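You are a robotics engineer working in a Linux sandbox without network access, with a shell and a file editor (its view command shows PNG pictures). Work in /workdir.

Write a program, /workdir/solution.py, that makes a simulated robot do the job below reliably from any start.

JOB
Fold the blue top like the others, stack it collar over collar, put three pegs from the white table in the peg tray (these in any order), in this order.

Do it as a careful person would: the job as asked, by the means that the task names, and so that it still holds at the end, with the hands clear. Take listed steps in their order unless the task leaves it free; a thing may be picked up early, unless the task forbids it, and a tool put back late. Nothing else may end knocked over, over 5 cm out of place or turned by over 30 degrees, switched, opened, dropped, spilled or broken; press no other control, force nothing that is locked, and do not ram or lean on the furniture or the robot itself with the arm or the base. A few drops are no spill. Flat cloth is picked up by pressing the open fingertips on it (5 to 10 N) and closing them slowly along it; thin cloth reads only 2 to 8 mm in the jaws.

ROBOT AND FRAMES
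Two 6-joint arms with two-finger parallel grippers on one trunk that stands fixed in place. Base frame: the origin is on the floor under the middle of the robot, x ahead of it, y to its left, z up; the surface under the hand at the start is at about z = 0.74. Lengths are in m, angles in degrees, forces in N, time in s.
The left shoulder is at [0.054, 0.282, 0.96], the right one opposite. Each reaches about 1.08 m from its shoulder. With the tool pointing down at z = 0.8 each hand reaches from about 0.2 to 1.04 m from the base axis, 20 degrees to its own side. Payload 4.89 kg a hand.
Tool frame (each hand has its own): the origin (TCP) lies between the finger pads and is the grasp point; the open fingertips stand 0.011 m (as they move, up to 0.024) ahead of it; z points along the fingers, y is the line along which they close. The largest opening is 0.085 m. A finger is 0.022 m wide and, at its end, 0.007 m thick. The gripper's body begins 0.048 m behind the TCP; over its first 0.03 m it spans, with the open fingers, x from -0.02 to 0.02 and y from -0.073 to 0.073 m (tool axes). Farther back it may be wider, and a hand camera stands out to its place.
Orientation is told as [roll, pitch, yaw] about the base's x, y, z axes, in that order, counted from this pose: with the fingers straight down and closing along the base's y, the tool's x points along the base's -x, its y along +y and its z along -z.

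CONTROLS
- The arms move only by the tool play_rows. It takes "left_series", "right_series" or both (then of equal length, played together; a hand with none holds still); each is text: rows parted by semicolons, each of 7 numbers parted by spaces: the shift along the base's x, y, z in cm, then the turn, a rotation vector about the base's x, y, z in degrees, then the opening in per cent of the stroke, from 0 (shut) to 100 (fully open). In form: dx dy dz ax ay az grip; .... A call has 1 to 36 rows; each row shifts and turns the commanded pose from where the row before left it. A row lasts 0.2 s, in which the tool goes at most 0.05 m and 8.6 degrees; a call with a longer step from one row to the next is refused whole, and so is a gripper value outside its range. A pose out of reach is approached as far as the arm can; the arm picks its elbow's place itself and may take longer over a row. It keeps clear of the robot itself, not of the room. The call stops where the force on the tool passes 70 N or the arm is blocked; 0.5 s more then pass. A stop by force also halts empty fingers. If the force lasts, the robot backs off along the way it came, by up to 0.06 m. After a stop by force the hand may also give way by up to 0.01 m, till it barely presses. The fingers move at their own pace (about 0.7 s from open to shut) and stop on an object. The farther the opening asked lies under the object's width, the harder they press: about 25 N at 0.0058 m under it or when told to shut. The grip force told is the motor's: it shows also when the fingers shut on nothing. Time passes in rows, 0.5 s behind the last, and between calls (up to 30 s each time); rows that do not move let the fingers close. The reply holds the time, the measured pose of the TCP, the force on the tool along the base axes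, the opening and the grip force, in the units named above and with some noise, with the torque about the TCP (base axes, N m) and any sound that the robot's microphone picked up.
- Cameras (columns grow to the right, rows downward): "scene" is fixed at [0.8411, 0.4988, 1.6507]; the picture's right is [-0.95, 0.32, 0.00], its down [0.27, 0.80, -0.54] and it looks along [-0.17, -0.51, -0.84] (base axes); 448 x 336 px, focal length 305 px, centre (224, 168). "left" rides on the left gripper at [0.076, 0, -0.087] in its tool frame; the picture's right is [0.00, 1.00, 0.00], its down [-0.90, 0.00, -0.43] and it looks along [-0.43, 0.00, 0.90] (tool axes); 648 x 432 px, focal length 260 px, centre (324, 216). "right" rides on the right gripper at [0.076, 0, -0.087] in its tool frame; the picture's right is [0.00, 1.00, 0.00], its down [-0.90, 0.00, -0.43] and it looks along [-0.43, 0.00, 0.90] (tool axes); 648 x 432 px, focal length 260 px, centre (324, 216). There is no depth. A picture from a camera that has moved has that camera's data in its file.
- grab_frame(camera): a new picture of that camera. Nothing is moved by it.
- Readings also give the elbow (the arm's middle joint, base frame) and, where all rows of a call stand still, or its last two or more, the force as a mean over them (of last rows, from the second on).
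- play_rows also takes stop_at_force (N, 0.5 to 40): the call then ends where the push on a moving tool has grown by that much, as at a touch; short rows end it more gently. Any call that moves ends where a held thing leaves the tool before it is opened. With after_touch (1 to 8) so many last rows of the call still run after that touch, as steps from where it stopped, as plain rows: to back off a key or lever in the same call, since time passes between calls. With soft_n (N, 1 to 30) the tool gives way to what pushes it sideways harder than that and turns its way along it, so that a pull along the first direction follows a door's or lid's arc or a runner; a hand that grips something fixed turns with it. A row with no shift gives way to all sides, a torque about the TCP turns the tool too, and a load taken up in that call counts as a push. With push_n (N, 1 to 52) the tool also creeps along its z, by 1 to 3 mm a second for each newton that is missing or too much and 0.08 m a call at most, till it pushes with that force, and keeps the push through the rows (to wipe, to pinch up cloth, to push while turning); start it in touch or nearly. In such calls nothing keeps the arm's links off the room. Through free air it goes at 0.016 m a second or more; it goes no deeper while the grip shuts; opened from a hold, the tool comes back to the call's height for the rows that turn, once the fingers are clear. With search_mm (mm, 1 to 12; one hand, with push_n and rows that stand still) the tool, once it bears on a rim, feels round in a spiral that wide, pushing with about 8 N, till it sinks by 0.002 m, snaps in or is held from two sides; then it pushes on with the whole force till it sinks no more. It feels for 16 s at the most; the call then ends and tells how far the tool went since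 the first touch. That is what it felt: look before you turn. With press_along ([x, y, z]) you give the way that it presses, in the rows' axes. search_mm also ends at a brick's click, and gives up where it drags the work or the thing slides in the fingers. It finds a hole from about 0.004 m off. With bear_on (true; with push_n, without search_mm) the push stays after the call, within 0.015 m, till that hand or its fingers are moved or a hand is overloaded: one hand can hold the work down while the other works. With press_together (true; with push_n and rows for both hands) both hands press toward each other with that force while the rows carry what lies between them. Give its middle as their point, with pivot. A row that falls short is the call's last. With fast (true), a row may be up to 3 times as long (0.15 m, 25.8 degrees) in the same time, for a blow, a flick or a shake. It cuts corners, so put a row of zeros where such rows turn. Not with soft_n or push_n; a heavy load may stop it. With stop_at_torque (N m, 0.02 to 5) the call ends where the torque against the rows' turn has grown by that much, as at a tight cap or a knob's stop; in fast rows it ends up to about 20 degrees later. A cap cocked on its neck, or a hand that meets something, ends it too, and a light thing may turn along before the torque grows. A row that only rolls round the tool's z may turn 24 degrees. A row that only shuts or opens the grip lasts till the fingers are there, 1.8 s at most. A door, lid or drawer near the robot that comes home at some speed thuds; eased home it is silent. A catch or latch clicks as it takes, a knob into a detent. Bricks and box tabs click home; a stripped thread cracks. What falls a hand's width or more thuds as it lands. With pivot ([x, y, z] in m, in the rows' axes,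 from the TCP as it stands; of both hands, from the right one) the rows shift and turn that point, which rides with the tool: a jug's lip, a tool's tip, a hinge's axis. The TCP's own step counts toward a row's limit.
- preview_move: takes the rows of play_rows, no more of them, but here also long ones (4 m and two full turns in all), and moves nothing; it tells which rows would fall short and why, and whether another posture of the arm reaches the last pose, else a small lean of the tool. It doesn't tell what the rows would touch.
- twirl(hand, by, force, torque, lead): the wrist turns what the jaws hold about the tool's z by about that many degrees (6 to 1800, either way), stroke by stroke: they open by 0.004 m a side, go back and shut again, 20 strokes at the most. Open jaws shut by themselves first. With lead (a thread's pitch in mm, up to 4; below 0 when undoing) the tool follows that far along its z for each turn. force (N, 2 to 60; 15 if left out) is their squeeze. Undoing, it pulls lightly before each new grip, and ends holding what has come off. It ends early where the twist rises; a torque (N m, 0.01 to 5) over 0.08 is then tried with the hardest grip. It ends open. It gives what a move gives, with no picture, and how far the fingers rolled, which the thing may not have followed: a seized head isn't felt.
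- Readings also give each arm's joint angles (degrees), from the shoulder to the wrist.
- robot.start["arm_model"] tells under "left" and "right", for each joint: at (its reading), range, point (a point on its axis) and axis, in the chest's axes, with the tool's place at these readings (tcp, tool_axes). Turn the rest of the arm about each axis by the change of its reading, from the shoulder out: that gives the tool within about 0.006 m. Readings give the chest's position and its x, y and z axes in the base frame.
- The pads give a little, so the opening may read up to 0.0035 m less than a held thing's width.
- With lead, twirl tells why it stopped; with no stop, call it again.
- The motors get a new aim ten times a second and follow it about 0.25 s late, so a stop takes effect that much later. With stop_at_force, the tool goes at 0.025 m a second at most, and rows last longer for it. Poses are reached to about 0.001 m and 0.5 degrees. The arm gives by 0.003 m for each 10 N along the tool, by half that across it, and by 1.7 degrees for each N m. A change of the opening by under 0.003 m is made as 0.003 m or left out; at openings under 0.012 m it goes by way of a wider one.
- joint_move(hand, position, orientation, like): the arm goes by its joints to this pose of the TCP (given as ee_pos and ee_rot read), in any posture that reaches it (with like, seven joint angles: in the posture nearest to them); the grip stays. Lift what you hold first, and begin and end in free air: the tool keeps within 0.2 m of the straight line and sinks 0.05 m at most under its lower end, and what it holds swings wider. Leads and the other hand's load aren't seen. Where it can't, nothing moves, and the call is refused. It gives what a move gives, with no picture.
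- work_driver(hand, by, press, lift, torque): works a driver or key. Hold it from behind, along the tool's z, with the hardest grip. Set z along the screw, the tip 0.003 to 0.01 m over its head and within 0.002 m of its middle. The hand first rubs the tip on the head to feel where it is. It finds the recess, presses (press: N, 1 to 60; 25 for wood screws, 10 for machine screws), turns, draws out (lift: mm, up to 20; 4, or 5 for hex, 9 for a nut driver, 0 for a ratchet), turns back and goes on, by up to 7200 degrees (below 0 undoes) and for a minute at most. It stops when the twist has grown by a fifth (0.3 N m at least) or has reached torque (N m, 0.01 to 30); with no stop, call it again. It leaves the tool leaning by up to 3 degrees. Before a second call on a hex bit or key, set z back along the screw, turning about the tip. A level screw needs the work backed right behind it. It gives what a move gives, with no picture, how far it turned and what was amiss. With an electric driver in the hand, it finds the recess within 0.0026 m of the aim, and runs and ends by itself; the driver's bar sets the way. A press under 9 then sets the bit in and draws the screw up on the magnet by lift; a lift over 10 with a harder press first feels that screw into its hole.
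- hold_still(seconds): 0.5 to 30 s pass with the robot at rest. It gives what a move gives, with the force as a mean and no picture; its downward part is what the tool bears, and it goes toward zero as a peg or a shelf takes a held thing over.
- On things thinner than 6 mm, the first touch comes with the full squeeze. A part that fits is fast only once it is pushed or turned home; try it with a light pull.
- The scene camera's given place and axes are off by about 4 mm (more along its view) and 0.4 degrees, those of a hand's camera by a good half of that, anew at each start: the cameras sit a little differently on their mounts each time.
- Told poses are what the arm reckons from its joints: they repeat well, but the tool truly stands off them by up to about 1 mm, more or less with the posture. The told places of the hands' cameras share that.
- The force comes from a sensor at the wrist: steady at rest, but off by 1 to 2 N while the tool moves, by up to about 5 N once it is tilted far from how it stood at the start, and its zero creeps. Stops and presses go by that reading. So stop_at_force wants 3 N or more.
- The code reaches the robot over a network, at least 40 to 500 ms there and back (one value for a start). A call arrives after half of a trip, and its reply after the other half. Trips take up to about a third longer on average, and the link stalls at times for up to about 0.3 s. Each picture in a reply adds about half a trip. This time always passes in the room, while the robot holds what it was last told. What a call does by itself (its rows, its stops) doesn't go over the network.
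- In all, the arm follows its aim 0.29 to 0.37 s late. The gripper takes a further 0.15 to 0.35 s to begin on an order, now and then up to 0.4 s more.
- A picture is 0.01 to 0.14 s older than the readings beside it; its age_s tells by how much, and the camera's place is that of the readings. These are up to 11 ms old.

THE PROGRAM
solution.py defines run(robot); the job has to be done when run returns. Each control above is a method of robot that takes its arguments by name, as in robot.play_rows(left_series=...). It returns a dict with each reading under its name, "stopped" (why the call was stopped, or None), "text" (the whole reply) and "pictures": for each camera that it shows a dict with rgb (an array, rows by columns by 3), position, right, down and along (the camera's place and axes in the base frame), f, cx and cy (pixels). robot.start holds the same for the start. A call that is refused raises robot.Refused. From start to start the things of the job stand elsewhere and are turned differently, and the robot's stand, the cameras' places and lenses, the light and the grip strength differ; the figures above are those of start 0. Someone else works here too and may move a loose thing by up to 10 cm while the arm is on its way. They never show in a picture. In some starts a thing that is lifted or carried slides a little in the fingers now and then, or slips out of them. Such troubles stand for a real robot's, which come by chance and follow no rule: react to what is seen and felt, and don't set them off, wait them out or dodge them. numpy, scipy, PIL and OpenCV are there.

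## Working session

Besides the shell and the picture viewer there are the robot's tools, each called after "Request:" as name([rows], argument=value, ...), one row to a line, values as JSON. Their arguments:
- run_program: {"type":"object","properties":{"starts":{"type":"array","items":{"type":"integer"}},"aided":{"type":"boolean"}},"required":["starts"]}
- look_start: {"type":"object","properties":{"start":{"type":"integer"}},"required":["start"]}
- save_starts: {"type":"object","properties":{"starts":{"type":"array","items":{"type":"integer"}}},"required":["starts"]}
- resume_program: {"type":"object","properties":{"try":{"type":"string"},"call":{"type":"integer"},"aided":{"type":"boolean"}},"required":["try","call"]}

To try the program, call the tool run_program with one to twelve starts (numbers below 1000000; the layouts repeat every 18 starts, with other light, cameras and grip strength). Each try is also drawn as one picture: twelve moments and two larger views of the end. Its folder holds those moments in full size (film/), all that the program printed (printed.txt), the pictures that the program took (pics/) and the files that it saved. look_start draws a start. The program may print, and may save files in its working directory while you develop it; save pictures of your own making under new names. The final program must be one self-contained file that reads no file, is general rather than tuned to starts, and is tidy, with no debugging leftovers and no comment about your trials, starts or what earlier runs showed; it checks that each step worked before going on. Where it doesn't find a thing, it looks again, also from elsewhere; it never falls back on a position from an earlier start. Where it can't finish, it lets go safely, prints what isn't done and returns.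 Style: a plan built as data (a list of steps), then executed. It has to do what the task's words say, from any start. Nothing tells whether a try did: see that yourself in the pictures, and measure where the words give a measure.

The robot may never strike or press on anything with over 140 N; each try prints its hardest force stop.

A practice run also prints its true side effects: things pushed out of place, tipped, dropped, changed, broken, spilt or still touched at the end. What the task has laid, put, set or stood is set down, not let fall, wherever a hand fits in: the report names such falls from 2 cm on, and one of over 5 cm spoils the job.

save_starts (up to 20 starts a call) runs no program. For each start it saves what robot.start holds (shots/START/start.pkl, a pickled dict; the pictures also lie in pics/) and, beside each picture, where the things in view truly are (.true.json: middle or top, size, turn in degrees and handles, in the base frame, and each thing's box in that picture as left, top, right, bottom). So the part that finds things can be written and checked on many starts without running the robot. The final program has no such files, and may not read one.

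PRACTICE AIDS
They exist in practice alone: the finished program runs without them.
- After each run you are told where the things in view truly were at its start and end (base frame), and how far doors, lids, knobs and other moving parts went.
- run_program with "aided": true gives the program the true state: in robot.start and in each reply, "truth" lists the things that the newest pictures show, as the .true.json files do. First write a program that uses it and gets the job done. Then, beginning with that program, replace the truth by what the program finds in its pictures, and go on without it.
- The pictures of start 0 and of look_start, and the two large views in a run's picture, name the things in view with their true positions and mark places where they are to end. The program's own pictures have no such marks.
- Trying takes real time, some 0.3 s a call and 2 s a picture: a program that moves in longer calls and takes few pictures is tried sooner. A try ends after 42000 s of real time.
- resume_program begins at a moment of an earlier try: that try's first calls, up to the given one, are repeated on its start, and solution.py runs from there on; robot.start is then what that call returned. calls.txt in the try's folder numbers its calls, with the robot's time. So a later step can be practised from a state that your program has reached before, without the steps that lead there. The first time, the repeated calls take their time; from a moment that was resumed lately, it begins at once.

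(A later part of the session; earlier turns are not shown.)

View /tmp/a1.png

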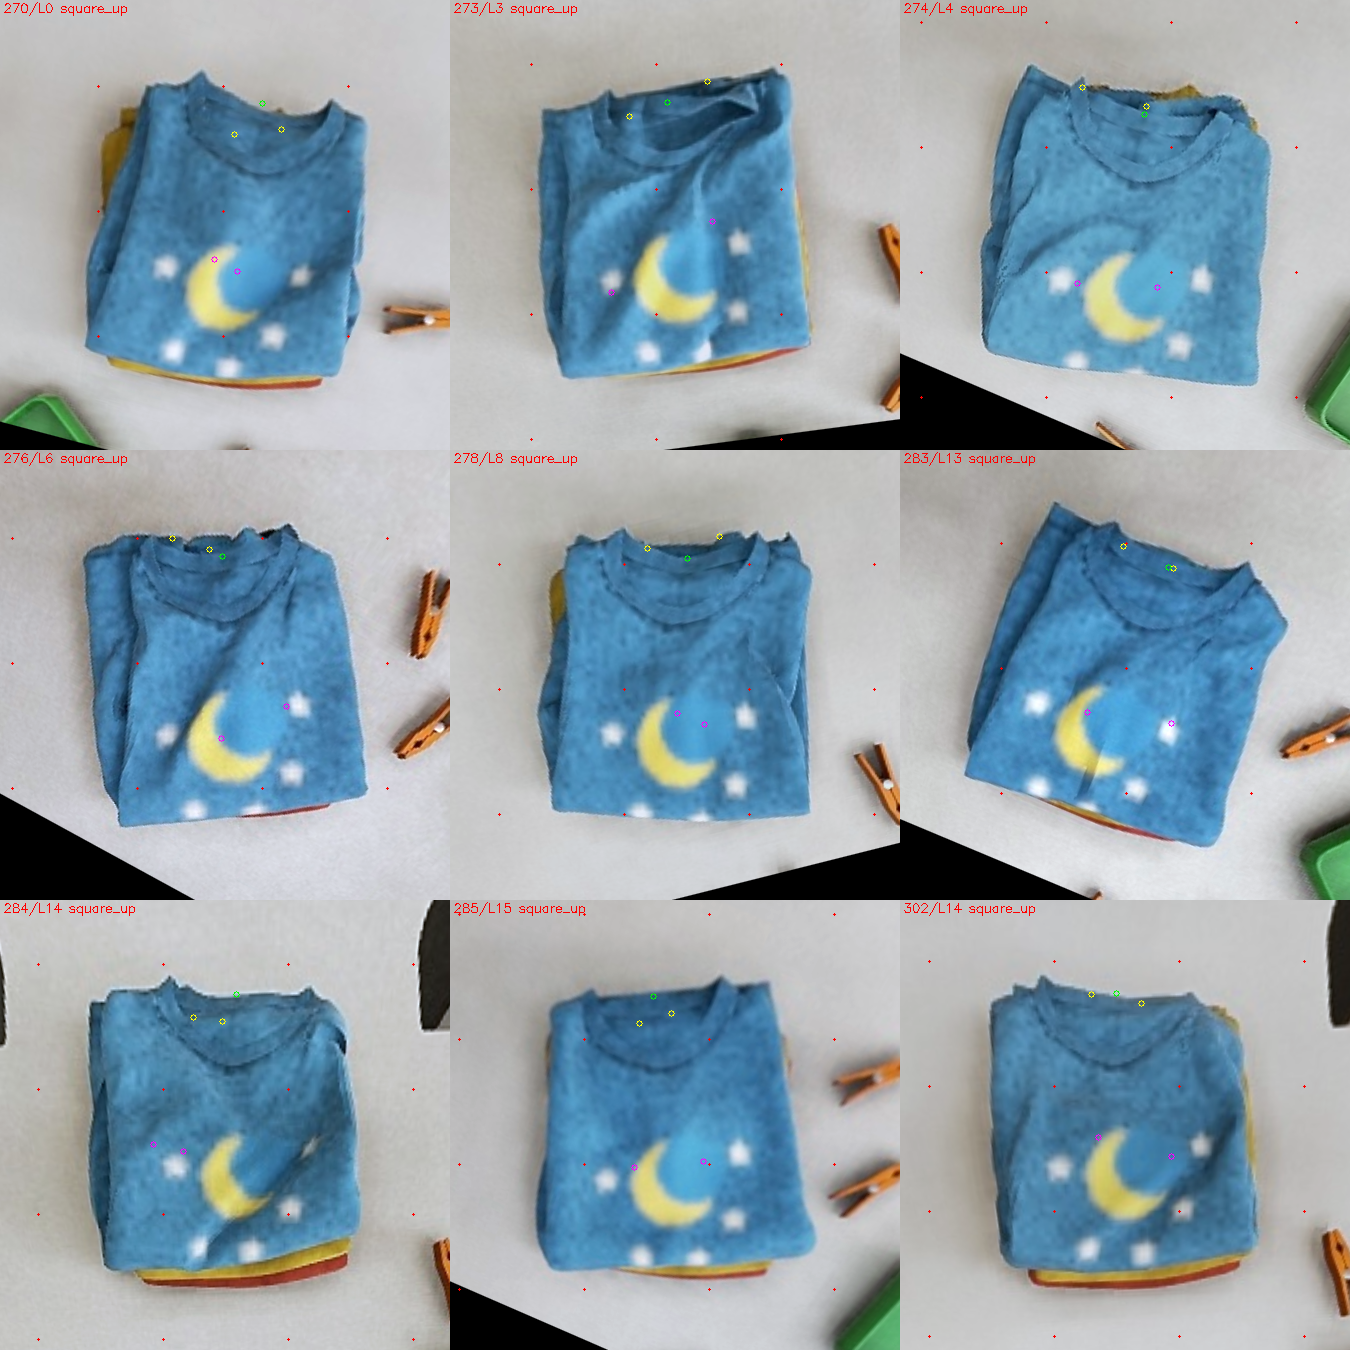

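View /tmp/a2.png

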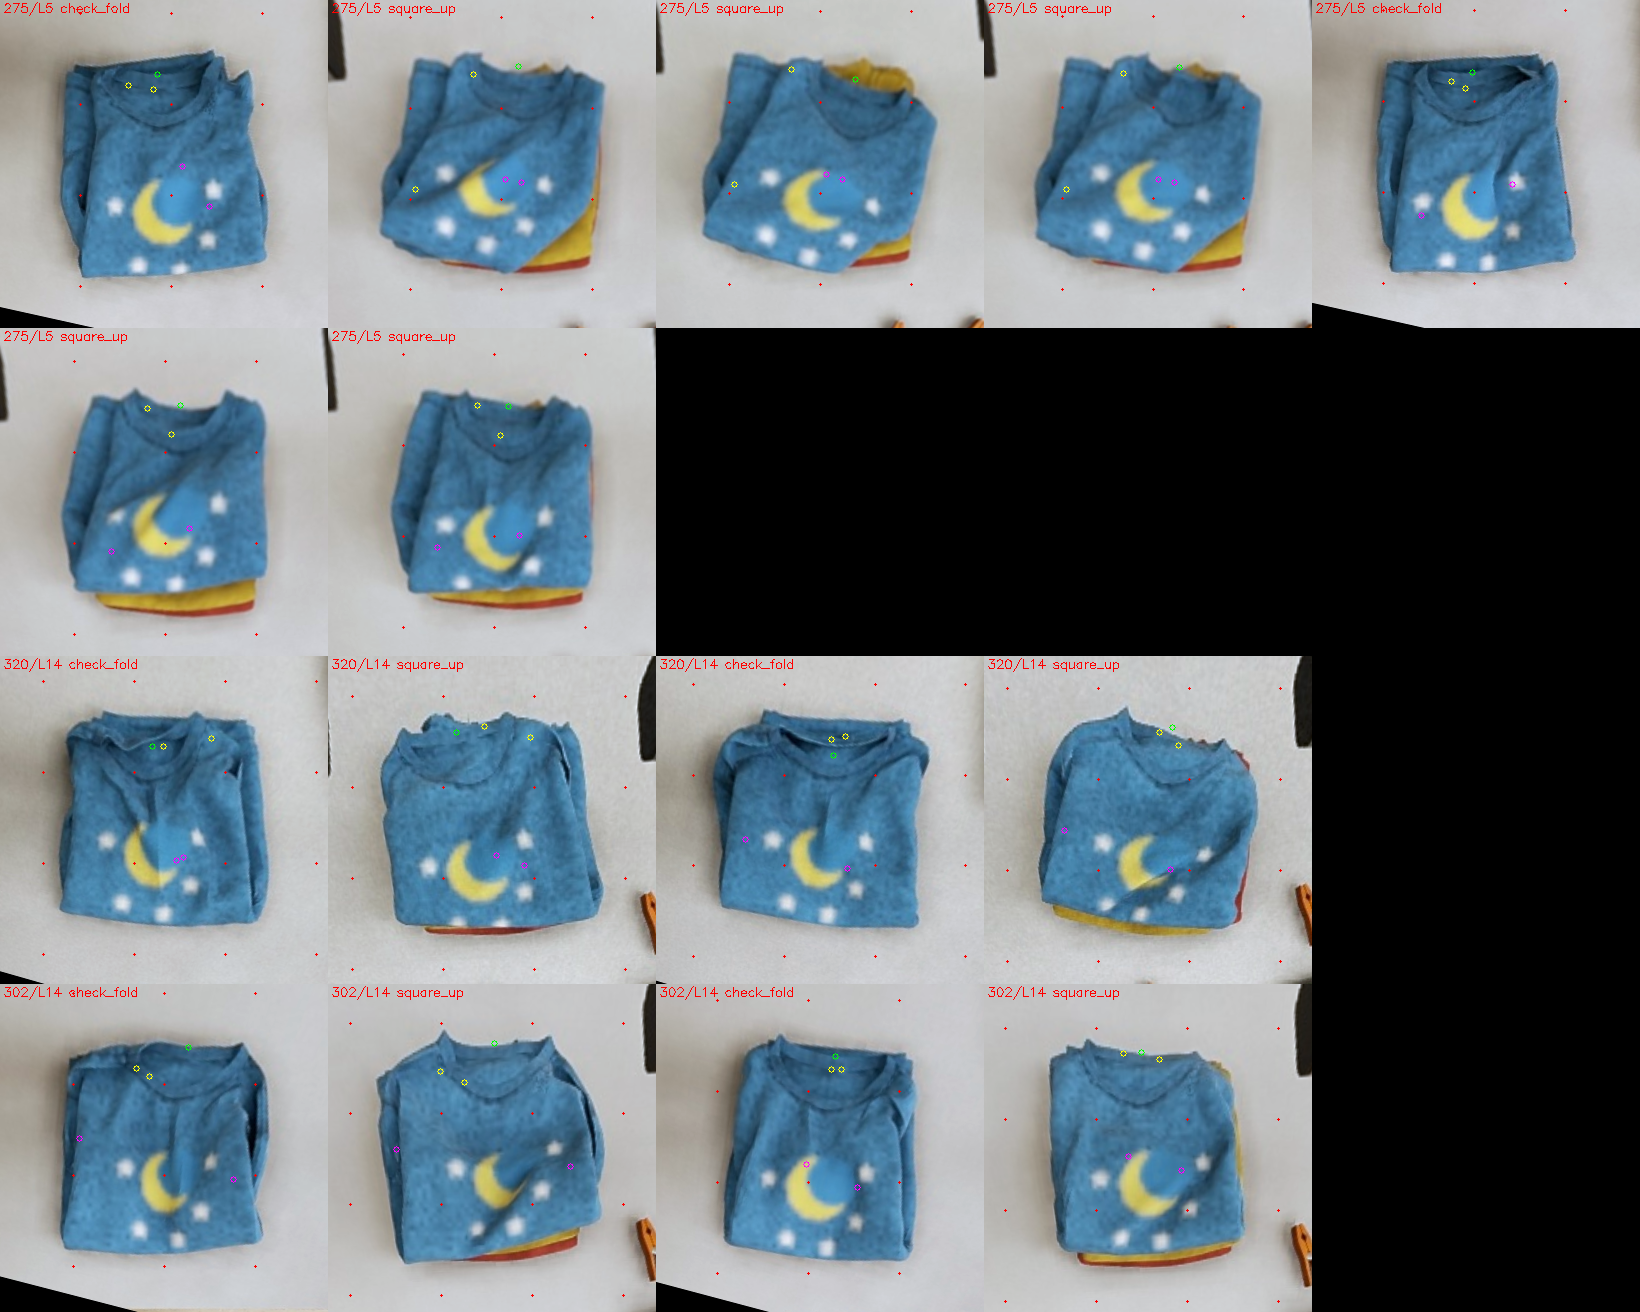

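View /tmp/a3.png

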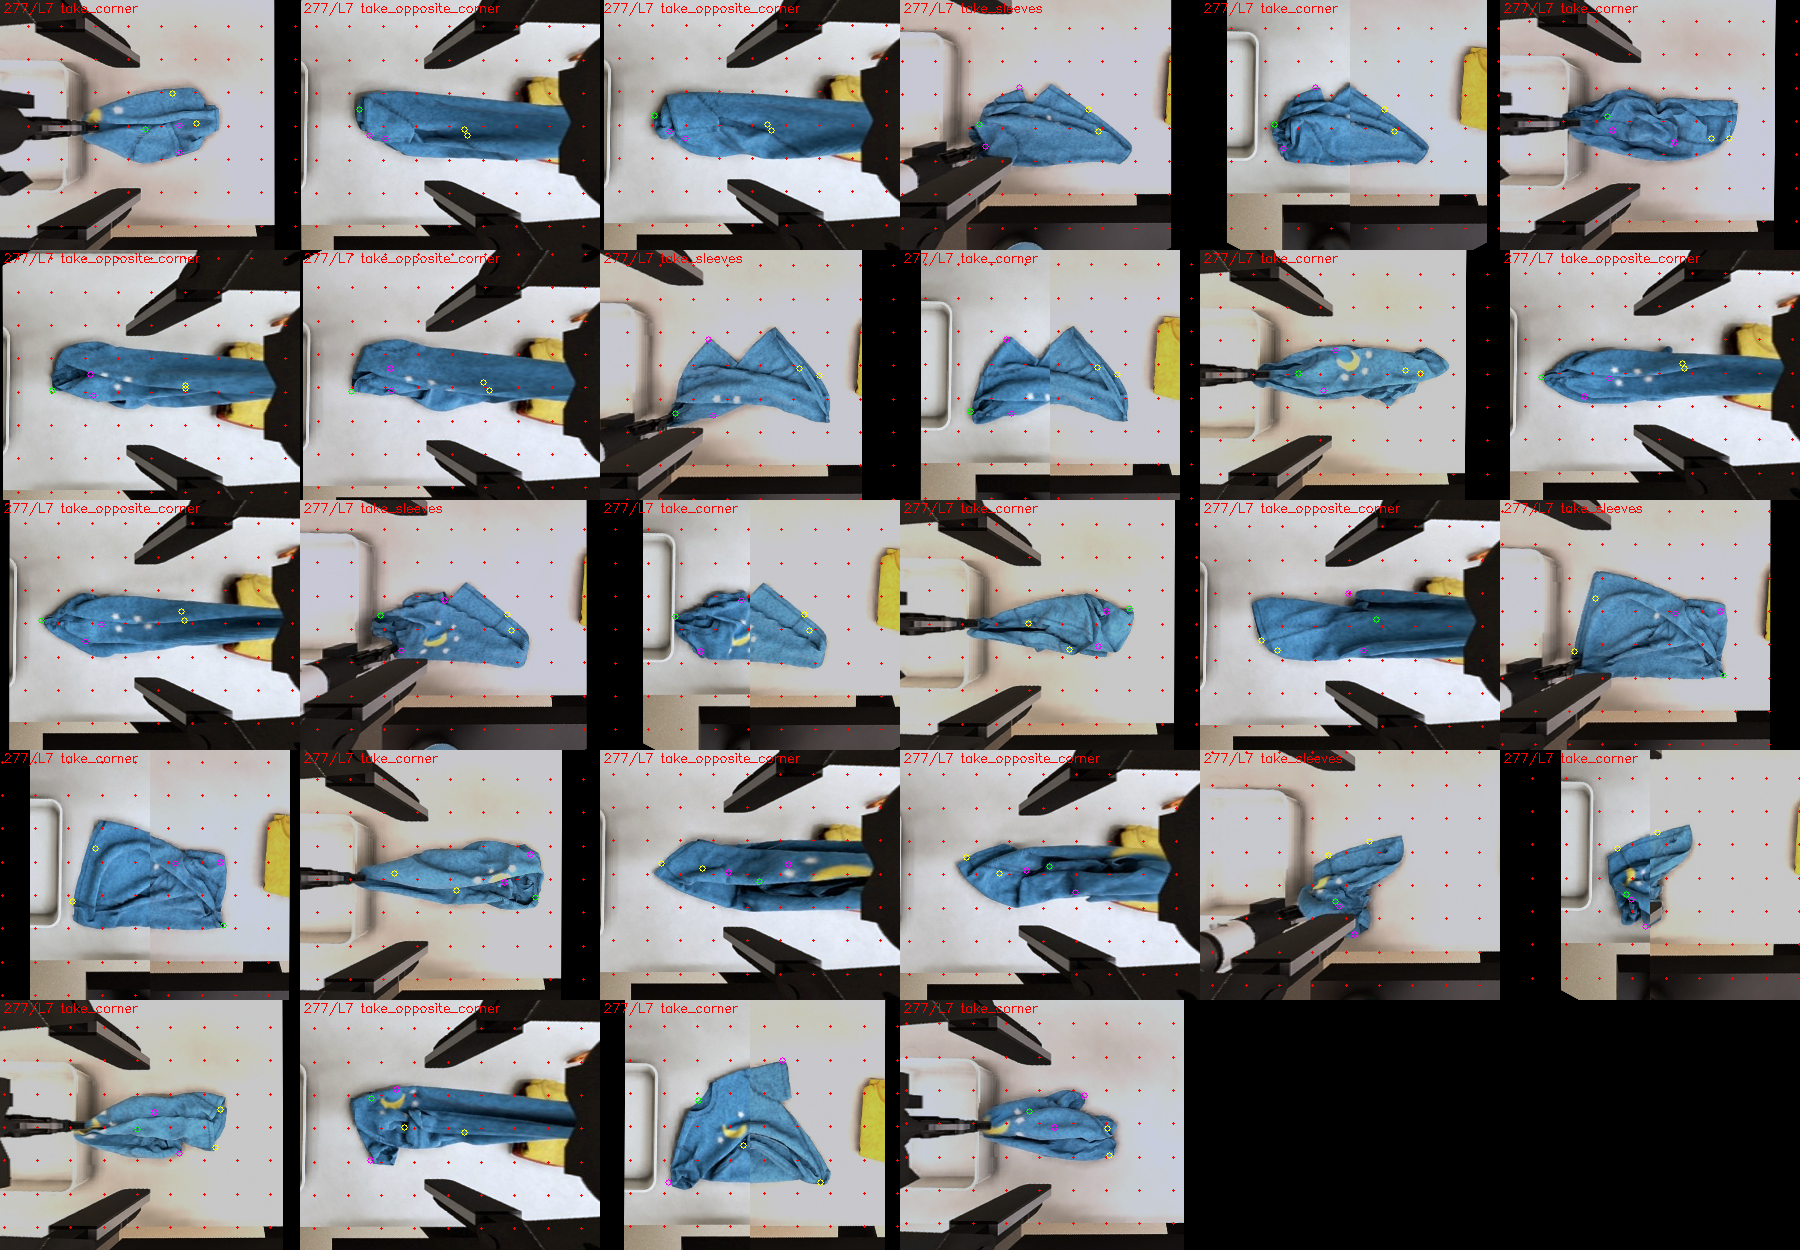

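```bash
cd /workdir; sed -n '/STEP take_corner/,$p' runs/019_start277/log.txt | cut -c1-260 | head -24; echo ...; tail -32 runs/019_start277/log.txt | cut -c1-330; grep -n "fell short" -r runs/019_start277/calls.txt | cut -c1-600
```

```text
STEP take_corner
   mv t=125.9 wall=628 | l [0.502, 0.763, 1.1, 52.0, 0.0, 0.0] F[-0.4, 0.4, 0.1] w0.0851 | r [0.48, -0.3, 1.08, 45.0, 0.0, 0.0] F[0.0, -0.5, -0.5] w0.0851 
   pic 18 left take_corner
   see take_corner n 1 z 0.780 area 0.035 marks 287 whole True {'centre': [0.503, 0.762, 0.77], 'corners': [[0.552, 0.674, 0.756], [0.588, 0.869, 0.772], [0.456, 0.862, 0.755], [0.411, 0.657, 0.749]], 'own_corners': [[0.449, 0.658, 0.746], [0.545, 0.751, 0.746
   mv t=130.0 wall=644 | l [0.503, 0.762, 0.86, -1.0, 0.0, 0.0] F[0.2, 0.2, -0.6] w0.0598 | r [0.5, -0.054, 1.02, 90.0, 0.0, 0.0] F[0.6, -0.6, -0.2] w0.0851 
   mv t=138.9 wall=1051 | l [0.5, 0.506, 0.836, 0.0, 0.0, 0.0] F[-0.2, -0.2, -0.8] w0.0059 | r [0.5, 0.246, 1.05, 90.0, 0.0, 0.0] F[-0.3, -0.2, -0.1] w0.0851 
   pic 19 right take_corner
   see take_corner n 1 z 0.745 area 0.064 marks 0 whole True {'centre': [0.505, 0.407, 0.771], 'corners': [[0.607, 0.286, 0.755], [0.544, 0.512, 0.811], [0.396, 0.462, 0.741], [0.488, 0.23, 0.746]], 'own_corners': [[0.509, 0.297, 0.742], [0.598, 0.368, 0.741],
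   mv t=146.0 wall=1466 | r [0.535, 0.259, 0.754, 13.0, 0.0, 0.0] F[0.1, -0.6, -0.1] w0.0035 
DONE take_corner  None
STEP take_opposite_corner
   mv t=155.2 wall=1821 | r [0.5, 0.126, 0.976, -35.0, 0.0, 0.0] F[0.2, 0.1, -0.4] w0.0035 | l [0.5, 0.476, 1.02, -90.0, 0.0, 0.0] F[-0.2, 0.2, -0.5] w0.0851 
   pic 20 left take_opposite_corner
   see take_opposite_corner n 1 z 0.745 area 0.096 marks 0 whole False {'centre': [0.506, 0.318, 0.788], 'corners': [[0.587, 0.468, 0.775], [0.492, 0.474, 0.751], [0.434, 0.185, 0.864], [0.509, 0.11, 0.978]], 'own_corners': [[0.474, 0.146, 0.859], [0.492, 0.15
   mv t=162.7 wall=2076 | r [0.5, 0.126, 0.976, -75.0, 0.0, 0.0] F[0.0, 0.0, -0.6] w0.0035 | l [0.5, 0.476, 1.02, -90.0, 0.0, 0.0] F[0.3, 0.4, -0.4] w0.0851 
   pic 21 left take_opposite_corner
   see take_opposite_corner n 1 z 0.745 area 0.099 marks 0 whole False {'centre': [0.502, 0.317, 0.787], 'corners': [[0.589, 0.463, 0.748], [0.473, 0.493, 0.768], [0.429, 0.185, 0.849], [0.507, 0.109, 0.971]], 'own_corners': [[0.483, 0.143, 0.857], [0.501, 0.1
   mv t=170.8 wall=2478 | l [0.489, 0.458, 0.754, 74.0, 0.0, 0.0] F[-0.7, -0.3, -0.3] w0.0066 
DONE take_opposite_corner  None
STEP take_sleeves
   mv t=178.1 wall=2835 | l [0.35, 0.554, 0.756, 0.0, 0.0, 0.0] F[0.4, -1.2, 0.8] w0.0066 | r [0.35, 0.098, 0.756, 0.0, 0.0, 0.0] F[-0.2, 1.4, 0.2] w0.0035 
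   mv t=182.9 wall=3073 | r [0.536, 0.196, 1.13, 90.0, 0.0, 0.0] F[-0.7, -0.4, -0.3] w0.0851 
   pic 22 right take_sleeves
   see take_sleeves n 1 z 0.745 area 0.074 marks 0 whole False {'centre': [0.39, 0.407, 0.751], 'corners': [[0.366, 0.124, 0.742], [0.479, 0.532, 0.747], [0.313, 0.552, 0.75], [0.295, 0.144, 0.744]], 'own_corners': [[0.389, 0.212, 0.742], [0.457, 0.241, 0.742]
...
   see take_corner n 2 z 0.745 area 0.049 marks 248 whole True {'centre': [0.384, 0.477, 0.766], 'corners': [[0.565, 0.328, 0.742], [0.465, 0.582, 0.749], [0.275, 0.534, 0.763], [0.282, 0.412, 0.749]], 'own_corners': [[0.538, 0.426, 0.742], [0.488, 0.545, 0.742], [0.337, 0.503, 0.759], [0.256, 0.461, 0.754]], 'neck': [0.351, 0.5
   mv t=461.9 wall=10419 | r [0.55, -0.3, 1.08, 45.0, 0.0, 0.0] F[-0.7, 0.3, -0.4] w0.0851 | l [0.41, 0.542, 0.95, -90.0, 0.0, 0.0] F[0.1, -0.2, -0.2] w0.0847 
   mv t=469.6 wall=10525 | l [0.397, 0.557, 0.758, 40.0, 0.0, 0.0] F[0.0, -0.7, -0.8] w0.0024 
   mv t=477.4 wall=10672 | l [0.5, 0.566, 0.82, 0.0, 0.0, 0.0] F[0.1, -0.3, 0.2] w0.0021 | r [0.5, 0.246, 1.05, 90.0, 0.0, 0.0] F[-0.5, 0.3, -0.2] w0.0851 
   pic 48 right take_corner
   see take_corner n 1 z 0.745 area 0.063 marks 0 whole True {'centre': [0.509, 0.416, 0.77], 'corners': [[0.591, 0.233, 0.755], [0.516, 0.567, 0.818], [0.436, 0.558, 0.76], [0.431, 0.268, 0.742]], 'own_corners': [[0.44, 0.265, 0.748], [0.553, 0.252, 0.758], [0.544, 0.448, 0.752], [0.423, 0.373, 0.749]], 'neck': [0.494, 0.499, 0
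   mv t=483.9 wall=10832 | r [0.576, 0.267, 0.754, 24.0, 0.0, 0.0] F[0.7, 0.6, -1.2] w0.0035 
DONE take_corner  None
STEP take_opposite_corner
   mv t=493.3 wall=11021 | r [0.5, 0.126, 0.976, -35.0, 0.0, 0.0] F[0.1, 0.4, -1.2] w0.0032 | l [0.5, 0.476, 1.02, -90.0, 0.0, 0.0] F[-0.9, 0.2, -0.1] w0.0833 
   pic 49 left take_opposite_corner
   see take_opposite_corner n 1 z 0.745 area 0.096 marks 297 whole False {'centre': [0.525, 0.307, 0.783], 'corners': [[0.591, 0.217, 0.775], [0.591, 0.496, 0.746], [0.394, 0.428, 0.745], [0.485, 0.131, 0.96]], 'own_corners': [[0.504, 0.33, 0.807], [0.489, 0.152, 0.97], [0.617, 0.354, 0.752], [0.404, 0.432, 0.741]], 'neck': [0.5
   mv t=500.4 wall=11159 | l [0.436, 0.405, 0.754, 33.0, 0.0, 0.0] F[-0.3, -0.4, -0.7] w0.0038 
DONE take_opposite_corner  None
STEP take_sleeves
   mv t=506.7 wall=11277 | l [0.359, 0.555, 0.765, 0.0, 0.0, 0.0] F[0.9, -0.8, -0.5] w0.0038 | r [0.35, 0.098, 0.756, 0.0, 0.0, 0.0] F[0.1, 0.2, -0.6] w0.0032 STOP the left hand fell short
FAILED take_sleeves the left hand fell short
   mv t=508.1 wall=11306 | l [0.359, 0.555, 0.748, 0.0, 0.0, 0.0] F[-0.8, -0.8, 0.6] w0.0038 | r [0.35, 0.098, 0.748, 0.0, 0.0, 0.0] F[0.2, 0.7, 0.2] w0.0032 
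   mv t=511.3 wall=11352 | l [0.359, 0.555, 0.95, 0.0, 0.0, 0.0] F[0.1, -0.1, -1.2] w0.0399 | r [0.35, 0.098, 0.95, 0.0, 0.0, 0.0] F[0.0, -0.1, -0.5] w0.0399 
STEP take_corner
   mv t=514.5 wall=11359 | l [0.55, 0.516, 1.13, -90.0, 0.0, 0.0] F[0.0, -0.2, -0.1] w0.0851 | r [0.55, 0.136, 1.13, 90.0, 0.0, 0.0] F[-1.0, 0.2, -0.7] w0.0847 
   pic 50 left take_corner
   pic 51 right take_corner
   see take_corner n 2 z 0.745 area 0.119 marks 300 whole True {'centre': [0.466, 0.357, 0.749], 'corners': [[0.696, 0.233, 0.743], [0.632, 0.467, 0.742], [0.319, 0.578, 0.744], [0.334, 0.11, 0.742]], 'own_corners': [[0.443, 0.362, 0.756], [0.333, 0.132, 0.754], [0.7, 0.244, 0.743], [0.334, 0.586, 0.744]], 'neck': [0.579, 0.497,
   mv t=518.1 wall=11369 | r [0.55, -0.3, 1.08, 45.0, 0.0, 0.0] F[-0.5, 0.2, -0.8] w0.0847 | l [0.484, 0.422, 0.95, -90.0, 0.0, 0.0] F[-0.5, -0.5, -0.6] w0.0851 
   mv t=524.7 wall=11420 | l [0.478, 0.441, 0.758, 19.0, 0.0, 0.0] F[0.1, 0.0, -0.4] w0.0032 
   mv t=532.1 wall=11538 | l [0.5, 0.566, 0.82, 0.0, 0.0, 0.0] F[-1.1, -0.4, -0.4] w0.0032 | r [0.5, 0.246, 1.05, 90.0, 0.0, 0.0] F[0.2, 0.3, -0.7] w0.0847 
   pic 52 right take_corner
   see take_corner n 1 z 0.745 area 0.057 marks 0 whole True {'centre': [0.492, 0.444, 0.768], 'corners': [[0.556, 0.569, 0.773], [0.466, 0.566, 0.811], [0.406, 0.279, 0.751], [0.503, 0.267, 0.765]], 'own_corners': [[0.406, 0.29, 0.749], [0.486, 0.296, 0.742], [0.586, 0.365, 0.744], [0.489, 0.456, 0.741]], 'neck': [0.536, 0.532,
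   mv t=539.0 wall=11673 | r [0.429, 0.304, 0.754, -22.0, 0.0, -0.0] F[-0.3, 0.8, -1.2] w0.0038 
DONE take_corner  None
LATE
```

```bash
cd /workdir; cat src/a_arms.py; sed -n '/^class Shape/,$p' src/b_vision.py
```

```text
"""Folds the blue top, stacks it on the pile and puts three pegs in the tray.

The top is shaken out by letting it hang from one corner after another, laid face down, folded
(sides, sleeves, in half) and carried onto the pile. The hands' cameras check each stage, and a
poor result is taken up again. PLAN, at the end, lists the steps.
"""
import math
from dataclasses import dataclass

import cv2
import numpy as np
from scipy import ndimage
from scipy.optimize import minimize
from scipy.spatial.transform import Rotation

HANDS = ('left', 'right')
SIDE = {'left': 1.0, 'right': -1.0}
TABLE = 0.74            # height of the table top
TABLE_SIZE = np.array([0.72, 1.5])
WALL = 0.74             # from the table's near edge to the wall behind it
BASKET_SIZE, BASKET_RIM = np.array([0.34, 0.27]), TABLE + 0.055
TRAY_SIZE, TRAY_RIM = np.array([0.12, 0.10]), TABLE + 0.04
PILE_SIZE, PILE_TOP = np.array([0.244, 0.215]), TABLE + 0.041
FOLDED_SIZE = np.array([0.228, 0.202])  # of one top on the pile
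PEGS = 3
STROKE = 0.085          # largest opening of the jaws
TIP = 0.024             # shut fingertips ahead of the TCP
LEAST_SPAN, EASY_SPAN, FULL_SPAN = 0.17, 0.8, 0.811   # shoulder to wrist; the stretched arm makes 0.817
DOWN = np.diag([-1.0, 1.0, -1.0])
X, Y = np.array([1.0, 0.0]), np.array([0.0, 1.0])


def unit(v):
    v = np.asarray(v, float)
    return v / np.linalg.norm(v)


def angle(v):
    return math.degrees(math.atan2(v[1], v[0]))


def direction(degrees):
    return np.array([math.cos(math.radians(degrees)), math.sin(math.radians(degrees))])


def normal(v):
    """v turned a quarter turn anticlockwise."""
    return np.array([-v[1], v[0]])


def wrap(degrees, period=360):
    return (degrees + period / 2) % period - period / 2


def other(hand):
    return 'right' if hand == 'left' else 'left'


def rotation(yaw, lean):
    """Tool axes for a yaw and a lean (the level way the fingers point, times degrees)."""
    swing = Rotation.from_rotvec([lean[1], -lean[0], 0], degrees=True)
    return (swing * Rotation.from_euler('z', yaw, degrees=True)).as_matrix() @ DOWN


def heading(hand, p):
    """Way of the arm's plane when its wrist stands over p."""
    d = np.array([p[0] - 0.06, p[1] - 0.42 * SIDE[hand]])
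    return angle(d) + SIDE[hand] * math.degrees(math.asin(min(1.0, 0.134 / np.linalg.norm(d))))


def span(hand, tip, lean):
    """Shoulder-to-wrist distance that a fingertip place and lean need."""
    z = rotation(0, lean)[:, 2]
    wrist = np.asarray(tip) - (0.242 + TIP) * z
    ahead = direction(heading(hand, wrist))
    joint = wrist - 0.1 * unit(np.cross(z, np.append(normal(ahead), 0)))
    return math.hypot((joint[:2] - [0.06, 0.42 * SIDE[hand]]) @ ahead, joint[2] - 0.96)


def most_lean(z):
    """Largest lean that keeps the camera and the wrist off the table with the fingertips at height z."""
    return np.interp(z - TABLE, [0.0, 0.02, 0.15], [36, 42, 70])


def lean_to_reach(hand, tip, lean=(0, 0), way=None):
    """The given lean, changed along way (by default outward) until the arm is neither too stretched nor too bent at tip."""
    way = direction(heading(hand, tip)) if way is None else way
    lean = np.asarray(lean, float)
    while span(hand, tip, lean) > EASY_SPAN and np.linalg.norm(lean + way) <= most_lean(tip[2]):
        lean = lean + way
    while span(hand, tip, lean) < LEAST_SPAN and np.linalg.norm(lean - way) <= most_lean(tip[2]):
        lean = lean - way
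    return lean


def reaches(hand, xy, z):
    return span(hand, [*xy, z], direction(heading(hand, xy)) * most_lean(z)) < FULL_SPAN


def pulled_in(hand, xy, z, way):
    """xy, moved along way as far as it takes to bring it within reach."""
    return next((xy + way * s for s in np.arange(0, 0.4, 0.005) if reaches(hand, xy + way * s, z)), xy)


def upright_at(hand, xy, z):
    """xy, moved back towards the shoulder until the hand can stand upright there."""
    xy, back = np.asarray(xy, float), direction(heading(hand, xy))
    while span(hand, [*xy, z], (0, 0)) > EASY_SPAN:
        xy = xy - 0.01 * back
    return xy


def distance(hand, points):
    """Level distance from the arm's first axis."""
    return np.linalg.norm(np.asarray(points) - [0.06, 0.42 * SIDE[hand]], axis=-1)


def flat_grip(hand, xy, z, across, lean):
    """Line of the jaws (as near to across as reach allows) and a lean that keeps both fingertips level."""
    options = []
    for turn in range(-90, 91, 10):
        line = direction(angle(across) + turn)
        way = normal(line) * np.sign(normal(line) @ direction(heading(hand, xy)))
        tilt = lean_to_reach(hand, [*xy, z], way * (way @ lean), way)
        needed = span(hand, [*xy, z], tilt)
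        short = max(0.0, needed - EASY_SPAN, LEAST_SPAN - needed)
        options.append((3000 * short + abs(turn) + np.linalg.norm(tilt - lean), line, tilt))
    return min(options, key=lambda option: option[0])[1:]


def touching(level, opening, lean):
    """Height of the waypoint at which the fingertips, so far open, just touch a surface."""
    lead = 0.011 + 0.93 * (math.sqrt(0.0571 ** 2 - (opening / 2 - 0.005) ** 2) - 0.043)
    tilt = math.radians(np.linalg.norm(lean))
    return level + 0.011 * math.sin(tilt) - (TIP - lead) * math.cos(tilt)


def jaw_yaw(across, near):
    """Of the two yaws that close the jaws along across, the one nearer to near."""
    return near + wrap(angle(across) - 90 - near, 180)


@dataclass
class To:
    """A waypoint of the shut fingertips; what is left out stays as it was."""
    xy: object = None
    z: float = None
    yaw: float = None
    lean: object = None     # the hand leans farther outward where reach or the wall calls for it
    jaws: float = None
    rows: int = 1
    step: float = 0.047
    rigid: bool = False     # no lean is added


class Arms:
    """Turns waypoints into rows and keeps the newest readings."""

    def __init__(self, robot):
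        self.robot = robot
        self.reading = dict(robot.start)
        self.aim = {h: self.measured(h, self.width(h)) for h in HANDS}
        self.lean = {h: (0.0, 0.0) for h in HANDS}
        self.wall = math.inf    # x of the wall behind the table, once the table is found

    def width(self, hand):
        return self.reading[hand + '_grip_width']

    def force(self, hand):
        return np.array(self.reading[hand + '_force'], float)

    def xy(self, hand):
        return self.aim[hand][:2].copy()

    def z(self, hand):
        return self.aim[hand][2]

    def yaw(self, hand):
        return self.aim[hand][3]

    def measured(self, hand, jaws):
        """Pose from the readings: fingertips x, y, z, yaw, lean x, lean y, opening."""
        turn = Rotation.from_euler('xyz', self.reading[hand + '_ee_rot'], degrees=True).as_matrix()
        z = -turn[:, 2]
        tip = np.array(self.reading[hand + '_ee_pos']) + TIP * z
        lean = z[:2] / max(np.linalg.norm(z[:2]), 1e-9) * math.degrees(math.acos(np.clip(-z[2], -1, 1)))
        spin = (rotation(0, lean) @ DOWN).T @ turn
        ahead = heading(hand, tip)
        return np.array([*tip, ahead + wrap(angle(spin[:, 0]) - ahead), *lean, jaws])

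    def resolve(self, hand, before, to):
        pose = before.copy()
        for index, value in ((slice(0, 2), to.xy), (2, to.z), (3, to.yaw), (6, to.jaws)):
            if value is not None:
                pose[index] = value
        if to.lean is not None:
            self.lean[hand] = to.lean
        pose[4:6] = self.lean[hand] if to.rigid else lean_to_reach(hand, pose[:3], self.lean[hand])
        along, across = direction(pose[3])
        room = self.wall - 0.012 - max(0.047, 0.073 * abs(across) + 0.02 * abs(along), -0.105 * along)
        if pose[0] > room and not to.rigid:
            pose[4] = max(pose[4], min(25, math.degrees((pose[0] - room) / 0.07)))
        pose[0] = min(pose[0], room + 0.07 * math.radians(max(pose[4], 0)))
        return pose

    @staticmethod
    def row(a, b):
        ra, rb = rotation(a[3], a[4:6]), rotation(b[3], b[4:6])
        shift = b[:3] - a[:3] - TIP * (rb[:, 2] - ra[:, 2])
        turn = Rotation.from_matrix(rb @ ra.T).as_rotvec(degrees=True)
        return np.array([*shift * 100, *turn, np.clip(b[6] / STROKE * 100, 0, 100)])

    def move(self, ways, **options):
        """Plays {hand: [To, ...]}, the hands in step. Returns why it stopped early, or None."""
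        poses = {h: [self.aim[h]] for h in ways}
        for i in range(max(map(len, ways.values()))):
            tos = {h: w[i] if i < len(w) else To() for h, w in ways.items()}
            ends = {h: (poses[h][-1], self.resolve(h, poses[h][-1], tos[h])) for h in ways}
            count = max(t.rows for t in tos.values())
            for h, (a, b) in ends.items():
                parts = np.linspace(a, b, 7)
                rows = np.array([self.row(p, q) for p, q in zip(parts, parts[1:])]) * 6
                count = max(count, math.ceil(np.linalg.norm(rows[:, :3], axis=1).max() / 100 / tos[h].step),
                            math.ceil(np.linalg.norm(rows[:, 3:6], axis=1).max() / 8.3))
            for h, (a, b) in ends.items():
                poses[h] += list(np.linspace(a, b, count + 1)[1:])
        total = len(next(iter(poses.values()))) - 1
        for first in range(0, total, 36):
            parts = {h: p[first:first + 37] for h, p in poses.items()}
            series = {h + '_series': '; '.join(' '.join('%.4f' % v for v in self.row(a, b)) for a, b in zip(p, p[1:]))
                      for h, p in parts.items()}
            try:
                reply = self.robot.play_rows(**series, **options)
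            except self.robot.Refused as refusal:
                return str(refusal)
            self.reading.update(reply)
            stopped = reply['stopped']
            for h, p in parts.items():
                now = self.measured(h, p[-1][6])
                off = self.row(now, p[-1])
                astray = np.linalg.norm(off[:3]) > 1.2 or np.linalg.norm(off[3:6]) > 4
                self.aim[h] = now if reply['stopped'] or astray else p[-1]
                if astray and not stopped:
                    stopped = 'the %s hand fell short' % h
            if stopped:
                return stopped
        return None

    def picture(self, camera):
        reply = self.robot.grab_frame(camera=camera)
        self.reading.update(reply)
        return dict(reply['pictures'][camera], jaws_open=self.width(camera) > 0.075)
class Shape:
    """Silhouette of the largest patch of a colour on a level plane."""

    def __init__(self, pictures, colour, z, within=True):
        level, self.seen = colour_map(pictures, colour, z)
        labels, _ = ndimage.label((level > 0.4) & within)
        patch = (labels == 1 + np.argmax(np.bincount(labels.ravel(), minlength=2)[1:])).astype('u1')
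        rims = cv2.findContours(patch, cv2.RETR_EXTERNAL, cv2.CHAIN_APPROX_NONE)[0]
        filled = cv2.drawContours(patch, rims, -1, 1, cv2.FILLED)
        self.mask = filled > 0
        self.points = GRID[self.mask].astype(float)
        self.area = len(self.points) * CELL ** 2
        self.marks = GRID[self.mask & (level < -0.4)]
        self.rim = rims[0][:, 0, ::-1] * CELL + GRID[0, 0] if rims else np.zeros((0, 2))
        self.depth = (cv2.distanceTransform(filled, cv2.DIST_L2, 5) - cv2.distanceTransform(1 - filled, cv2.DIST_L2, 5)) * CELL

    def inside(self, points):
        """Distance from the outline, positive within."""
        return sample(self.depth, np.atleast_2d(points))

    def shows_print(self):
        return len(self.marks) > 60

    def whole(self):
        """Whether all of the outline was in view."""
        return self.area > 0 and self.seen[self.depth > -0.006].all()

    def extreme(self, way, near=None, radius=0.05):
        """The point of the outline (within radius of near) that stands out farthest along way."""
        rim = self.rim
        if near is not None:
            distance = np.linalg.norm(rim - near, axis=1)
            rim = rim[distance < max(radius, distance.min() + 0.02)]
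        score = rim @ unit(way)
        best = rim[score > score.max() - 0.003]
        return best[np.argmin(np.linalg.norm(best - best.mean(0), axis=1))]

    def inward(self, point):
        """The way into the shape from a point of its outline."""
        return unit(self.points[np.linalg.norm(self.points - point, axis=1) < 0.035].mean(0) - point + 1e-5 * X)

    def fit(self, outline, turns):
        """Best place for an outline that has the shape to its left: (frame, share of it that fits)."""
        points, inward = along_outline(outline)
        middle = points.mean(0)
        probes = np.vstack([points + 0.008 * inward, points - 0.008 * inward]) - middle
        wanted = np.repeat([0.008, -0.008], len(points))

        def misses(turn, places):
            return np.abs(self.inside(places[:, None] + Frame((0, 0), turn).at(*probes.T)) - wanted)

        def cost(turn, places):
            return np.minimum(misses(turn, places), 0.025).mean(1)

        low, high = self.rim.min(0), self.rim.max(0) + 0.001
        places = np.mgrid[low[0]:high[0]:0.016, low[1]:high[1]:0.016].reshape(2, -1).T
        coarse = []
        for turn in turns:
            costs = cost(turn, places)
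            coarse.append((costs.min(), turn, *places[costs.argmin()]))
        frame = polish(cost, [c[1:] for c in sorted(coarse)[:3]])
        share = (misses(frame.turn, frame.origin[None]) < 0.012).mean()
        return Frame(frame.at(*-middle), frame.turn), share

    def box(self, along):
        """Frame of the smallest rectangle round the shape, its first axis nearest to along, and its size."""
        corners = cv2.boxPoints(cv2.minAreaRect(self.rim.astype('f4')))
        turn = angle(along) + wrap(angle(corners[1] - corners[0]) - angle(along), 90)
        local = Frame((0, 0), turn).local(self.points)
        low, high = np.percentile(local, [1, 99], axis=0)
        return Frame(Frame((0, 0), turn).at(*(low + high) / 2), turn), (high - low) / 0.98


class Bundle(Frame):
    """The folded top as a picture from above shows it; u points to the end with the collar."""

    def __init__(self, picture, shape, z, along):
        frame, self.size = shape.box(along)
        super().__init__(frame.origin, frame.turn)
        self.picture, self.shape, self.rim = picture, shape, frame.local(shape.rim)
        rgb, _ = top_view(picture, z)
        grey = np.log(rgb[..., 2] + 0.05)
        self.collar, self.collar_shows = self.find_collar(cv2.GaussianBlur(grey, (0, 0), 0.7))
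        printed = cv2.dilate((blue(*cv2.split(rgb)) < 0.5).astype('u1'), np.ones((9, 9))) > 0
        slopes = np.hypot(*np.gradient(cv2.GaussianBlur(grey, (0, 0), 1.5)))[(shape.depth > 0.012) & ~printed]
        self.roughness = slopes.sum() / max(len(slopes), 1)

    def find_collar(self, grey):
        """Middle of the dark half circle of the collar's seam, and how much of that seam shows."""
        arc = np.array([direction(self.turn + turn) for turn in range(120, 241, 6)])
        necks = np.mgrid[0.04:self.size[0] / 2 + 0.015:0.003, -0.08:0.081:0.003].reshape(2, -1).T
        scores = []
        for radius in (0.058, 0.064):
            inner, on, outer = (sample(grey, self.at(*necks.T)[:, None] + arc * (radius + d)) for d in (-0.007, 0, 0.007))
            scores.append(np.tanh(((inner + outer) / 2 - on) / 0.05).mean(1))
        scores = np.max(scores, axis=0)
        return necks[scores.argmax()], scores.max()

    def fault(self, slack):
        """What keeps it from being neatly folded, or None; slack (m) is allowed for what handling may yet even out."""
        if np.any(np.abs(self.size - FOLDED_SIZE) > [0.018, 0.022]):
            return 'the folded top measures %.3f by %.3f m' % tuple(self.size)
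        if self.shape.area < 0.88 * self.size.prod():
            return 'the folded top is not square'
        if np.max(np.abs(self.rim) - self.size / 2) > 0.0145:
            return 'something sticks out of the folded top'
        off_middle, off_end = abs(self.collar[1]), self.size[0] / 2 - self.collar[0]
        if self.collar_shows < 0.64 - 14 * slack or off_middle > 0.024 + slack or off_end > 0.04 + slack:
            return 'the collar does not show in the middle'
        return 'the folded top is rumpled' if self.roughness > 0.04 + slack else None


def polish(cost, guesses):
    """The frame of least cost(turn, places) near the guesses (turn, x, y)."""
    fits = [minimize(lambda q: cost(q[0] * 300, q[None, 1:])[0], [turn / 300, x, y], method='Nelder-Mead',
                     options={'initial_simplex': [turn / 300, x, y] + np.eye(4, 3) * 0.006, 'xatol': 3e-4, 'fatol': 1})
            for turn, x, y in guesses]
    best = min(fits, key=lambda f: f.fun).x
    return Frame(best[1:], best[0] * 300)


def find_table(pictures, things):
    """The table's near edge (x) and left end (y): the straight edges that enclose the given points."""
    low, high = np.min(things, axis=0), np.max(things, axis=0)
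    views = [top_view(picture, TABLE) for picture in pictures]
    found = []
    for axis in (0, 1):
        places, across = (GRID[:, 0, 0], GRID[0, :, 1]) if axis == 0 else (GRID[0, :, 1], GRID[:, 0, 0])
        first, last = (low[1], high[1]) if axis == 0 else (found[0], found[0] + TABLE_SIZE[0])
        band = (across > first) & (across < last)
        strength = np.zeros(len(places))
        for rgb, seen in views:
            rgb, seen = np.moveaxis(rgb, axis, 0)[:, band], np.moveaxis(seen, axis, 0)[:, band]
            steps = np.abs(cv2.blur(np.roll(rgb, 2, 0) - np.roll(rgb, -2, 0), (15, 1))).sum(-1)
            valid = np.roll(seen, 3, 0) & np.roll(seen, -3, 0)
            rows = valid.sum(1) > 60
            line = np.nanmedian(np.where(valid, steps, np.nan)[rows], axis=1)
            strength[rows] = np.maximum(strength[rows], np.log1p(line / 0.03))
        score = np.sqrt(strength) + np.sqrt(np.interp(places + TABLE_SIZE[axis], places, strength))
        score[(places > low[axis] - 0.04) | (places + TABLE_SIZE[axis] < high[axis] + 0.1)] = -1
        found.append(float(places[score.argmax()]))
    return found[0], found[1] + TABLE_SIZE[1]


def find_basket(pictures, near):
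    """Frame of the basket, from the bright line of its rim, or None; u runs along its long side."""
    points, inward = along_outline(rectangle(BASKET_SIZE), 0.02)
    straight = (np.abs(points) < BASKET_SIZE / 2 - 0.035).any(1)
    points, inward = points[straight], inward[straight] * 0.008
    views = [top_view(picture, BASKET_RIM) for picture in pictures]
    greys = [np.where(seen, np.log(rgb.mean(-1) + 0.05), np.nan) for rgb, seen in views]

    def cost(turn, places):
        spots = [places[:, None] + Frame((0, 0), turn).at(*(points + k * inward).T) for k in (0, 1, -1)]
        steps = [on - beside for on, *sides in ([sample(grey, s) for s in spots] for grey in greys) for beside in sides]
        return -np.tanh(np.nan_to_num(steps) / 0.05).mean((0, 2))

    places = near + np.mgrid[-0.12:0.121:0.005, -0.12:0.121:0.005].reshape(2, -1).T
    coarse = []
    for turn in range(-90, 90, 3):
        costs = cost(turn, places)
        coarse.append((costs.min(), turn, *places[costs.argmin()]))
    frame = polish(cost, [c[1:] for c in sorted(coarse)[:4]])
    return frame if cost(frame.turn, frame.origin[None])[0] < -0.45 else None


def find_pile(pictures, within, rough=False):
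    """Frame of the pile, u pointing to the end with the collar, or None."""
    top = Shape(pictures, yellow, PILE_TOP - 0.006, within)
    if top.area < 0.4 * PILE_SIZE.prod() or not (rough or top.whole()):
        return None
    outline = rectangle(FOLDED_SIZE)
    frame, _ = top.fit(outline, range(-90, 90, 10))
    rgb, seen = top_view(min(pictures, key=lambda p: np.linalg.norm(p['position'][:2] - frame.origin)), PILE_TOP)
    grey = cv2.GaussianBlur(rgb.mean(-1), (0, 0), 1)
    seams = np.where(seen & (top.depth > 0.018), cv2.GaussianBlur(grey, (0, 0), 4) / np.maximum(grey, 0.01), 1)
    a, b = np.mgrid[0.03:0.1:CELL, -0.04:0.04:CELL]
    turn = max(frame.turn + np.arange(4) * 90, key=lambda t: sample(seams, Frame(frame.origin, t).at(a, b)).max(0).mean())
    return top.fit(outline, [wrap(turn)])[0]


def find_tray(pictures, within, rough=False):
    """Frame of the peg tray, u along its long side, or None."""
    tray = Shape(pictures, green, TRAY_RIM - 0.002, within)
    if tray.area < 0.25 * TRAY_SIZE.prod() or not (rough or tray.whole()):
        return None
    return tray.fit(rectangle(TRAY_SIZE), range(-90, 90, 10))[0]


def find_pegs(pictures, ground, within, least=0.4):
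    """Frames of the pegs that lie within the given cells, u along their length."""
    level, _ = colour_map(pictures, orange, ground + 0.011)
    mask = (level > least) & within
    labels, count = ndimage.label(cv2.dilate(mask.astype('u1'), np.ones((5, 5))))
    pegs = []
    for label in range(1, count + 1):
        points = GRID[mask & (labels == label)].astype(float)
        if len(points) < 60:
            continue
        turn = angle(np.linalg.svd(points - points.mean(0), full_matrices=False)[2][0])
        low, high = np.percentile(Frame((0, 0), turn).local(points), [2, 98], axis=0)
        if 0.045 < (high - low)[0] < 0.105 and 0.008 < (high - low)[1] < 0.045:
            pegs.append(Frame(Frame((0, 0), turn).at(*(low + high) / 2), turn))
    return pegs
```

```bash
cd /workdir; ls runs/019_start277; grep -n "50[0-9]\.[0-9]" runs/019_start277/calls.txt | cut -c1-700 | tail -5; grep -c "fell short" runs/01[4-9]*/log.txt | grep -v ":0"; grep "fell short" runs/01[4-9]*/log.txt | cut -c1-260
```

```text
calls.txt
film
film.png
log.txt
mypics.pkl
pics
printed.txt
solution.py
152:152 500.4 s play_rows
153:153 506.7 s play_rows
154:154 508.1 s play_rows
runs/015_start23/log.txt:2
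runs/015_start24/log.txt:2
runs/015_start32/log.txt:1
runs/015_start35/log.txt:1
runs/016_start41/log.txt:1
runs/016_start42/log.txt:2
runs/016_start46/log.txt:2
runs/016_start50/log.txt:2
runs/017_start43/log.txt:1
runs/017_start60/log.txt:1
runs/017_start64/log.txt:2
runs/018_start258/log.txt:1
runs/019_start277/log.txt:2
runs/015_start23/log.txt:   mv t=263.8 wall=7479 | r [1.034, -0.225, 0.806, 64.0, 13.0, 22.0] F[-0.4, 1.0, -0.5] w0.0439 STOP the right hand fell short
runs/015_start23/log.txt:   mv t=266.7 wall=7587 | r [1.033, -0.226, 0.804, 63.0, 12.0, 23.0] F[0.5, 0.5, -0.3] w0.0446 STOP the right hand fell short
runs/015_start24/log.txt:   mv t=173.6 wall=4365 | l [0.341, 0.626, 1.244, -65.0, -28.0, 10.0] F[0.2, -1.6, -1.7] w0.0020 | r [0.248, 0.344, 1.239, 25.0, -23.0, 20.0] F[-2.0, -0.7, -0.1] w0.0028 STOP the left hand fell short
runs/015_start24/log.txt:FAILED lay_by_hem the left hand fell short
runs/015_start32/log.txt:   mv t=272.4 wall=7014 | r [1.012, -0.312, 0.801, -62.0, 11.0, -18.0] F[0.6, 0.0, 0.6] w0.0445 STOP the right hand fell short
runs/015_start35/log.txt:   mv t=312.3 wall=7835 | r [0.986, -0.255, 0.809, 79.0, 3.0, 7.0] F[0.7, -0.3, -0.6] w0.0445 STOP the right hand fell short
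runs/016_start41/log.txt:   mv t=267.5 wall=6631 | r [1.027, -0.241, 0.806, 73.0, 11.0, 28.0] F[0.1, 0.0, -1.0] w0.0450 STOP the right hand fell short
runs/016_start42/log.txt:   mv t=180.6 wall=4123 | l [0.379, 0.61, 1.248, -60.0, 0.0, 0.0] F[-0.4, 0.2, -0.9] w0.0023 | r [0.308, 0.322, 1.243, 30.0, 7.0, 13.0] F[-0.1, -0.1, -1.5] w0.0032 STOP the left hand fell short
runs/016_start42/log.txt:FAILED lay_by_hem the left hand fell short
runs/016_start46/log.txt:   mv t=147.3 wall=3748 | l [0.389, 0.612, 1.237, -60.0, 0.0, -0.0] F[0.7, 0.0, -0.4] w0.0023 | r [0.308, 0.328, 1.241, 30.0, 7.0, 14.0] F[0.7, -0.2, -0.5] w0.0035 STOP the left hand fell short
runs/016_start46/log.txt:FAILED lay_by_hem the left hand fell short
runs/016_start50/log.txt:   mv t=261.0 wall=6496 | r [1.051, -0.18, 0.809, 68.0, 17.0, 38.0] F[0.6, -0.7, -0.4] w0.0443 STOP the right hand fell short
runs/016_start50/log.txt:   mv t=263.9 wall=6586 | r [1.048, -0.181, 0.806, 68.0, 16.0, 38.0] F[0.1, -0.3, -0.4] w0.0443 STOP the right hand fell short
runs/017_start43/log.txt:   mv t=192.7 wall=4835 | l [0.87, 0.367, 0.935, -63.0, -2.0, -2.0] F[-40.1, 1.4, -22.5] w0.0770 | r [0.784, 0.051, 0.95, 25.0, 0.0, 0.0] F[-0.2, 0.3, 0.2] w0.0853 STOP the left hand fell short
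runs/017_start60/log.txt:   mv t=166.9 wall=4215 | l [0.869, 0.467, 0.933, -63.0, -3.0, -2.0] F[-44.1, 3.3, -24.8] w0.0789 | r [0.786, 0.151, 0.95, 25.0, 10.0, 5.0] F[0.7, -0.3, 0.1] w0.0851 STOP the left hand fell short
runs/017_start64/log.txt:   mv t=151.7 wall=4992 | l [0.441, 0.633, 1.247, -65.0, 0.0, -0.0] F[0.3, -0.2, -0.5] w0.0035 | r [0.342, 0.356, 1.244, 25.0, 10.0, 19.0] F[0.9, 0.5, -2.6] w0.0032 STOP the left hand fell short
runs/017_start64/log.txt:FAILED lay_by_hem the left hand fell short
runs/018_start258/log.txt:   mv t=254.6 wall=5570 | l [0.839, 0.453, 0.741, -102.0, -3.0, -12.0] F[-0.6, 0.5, 1.2] w0.0792 | r [0.82, 0.326, 0.756, 58.0, 20.0, 32.0] F[0.3, 0.0, 0.8] w0.0792 STOP the left hand fell short
runs/019_start277/log.txt:   mv t=506.7 wall=11277 | l [0.359, 0.555, 0.765, 0.0, 0.0, 0.0] F[0.9, -0.8, -0.5] w0.0038 | r [0.35, 0.098, 0.756, 0.0, 0.0, 0.0] F[0.1, 0.2, -0.6] w0.0032 STOP the left hand fell short
runs/019_start277/log.txt:FAILED take_sleeves the left hand fell short
```

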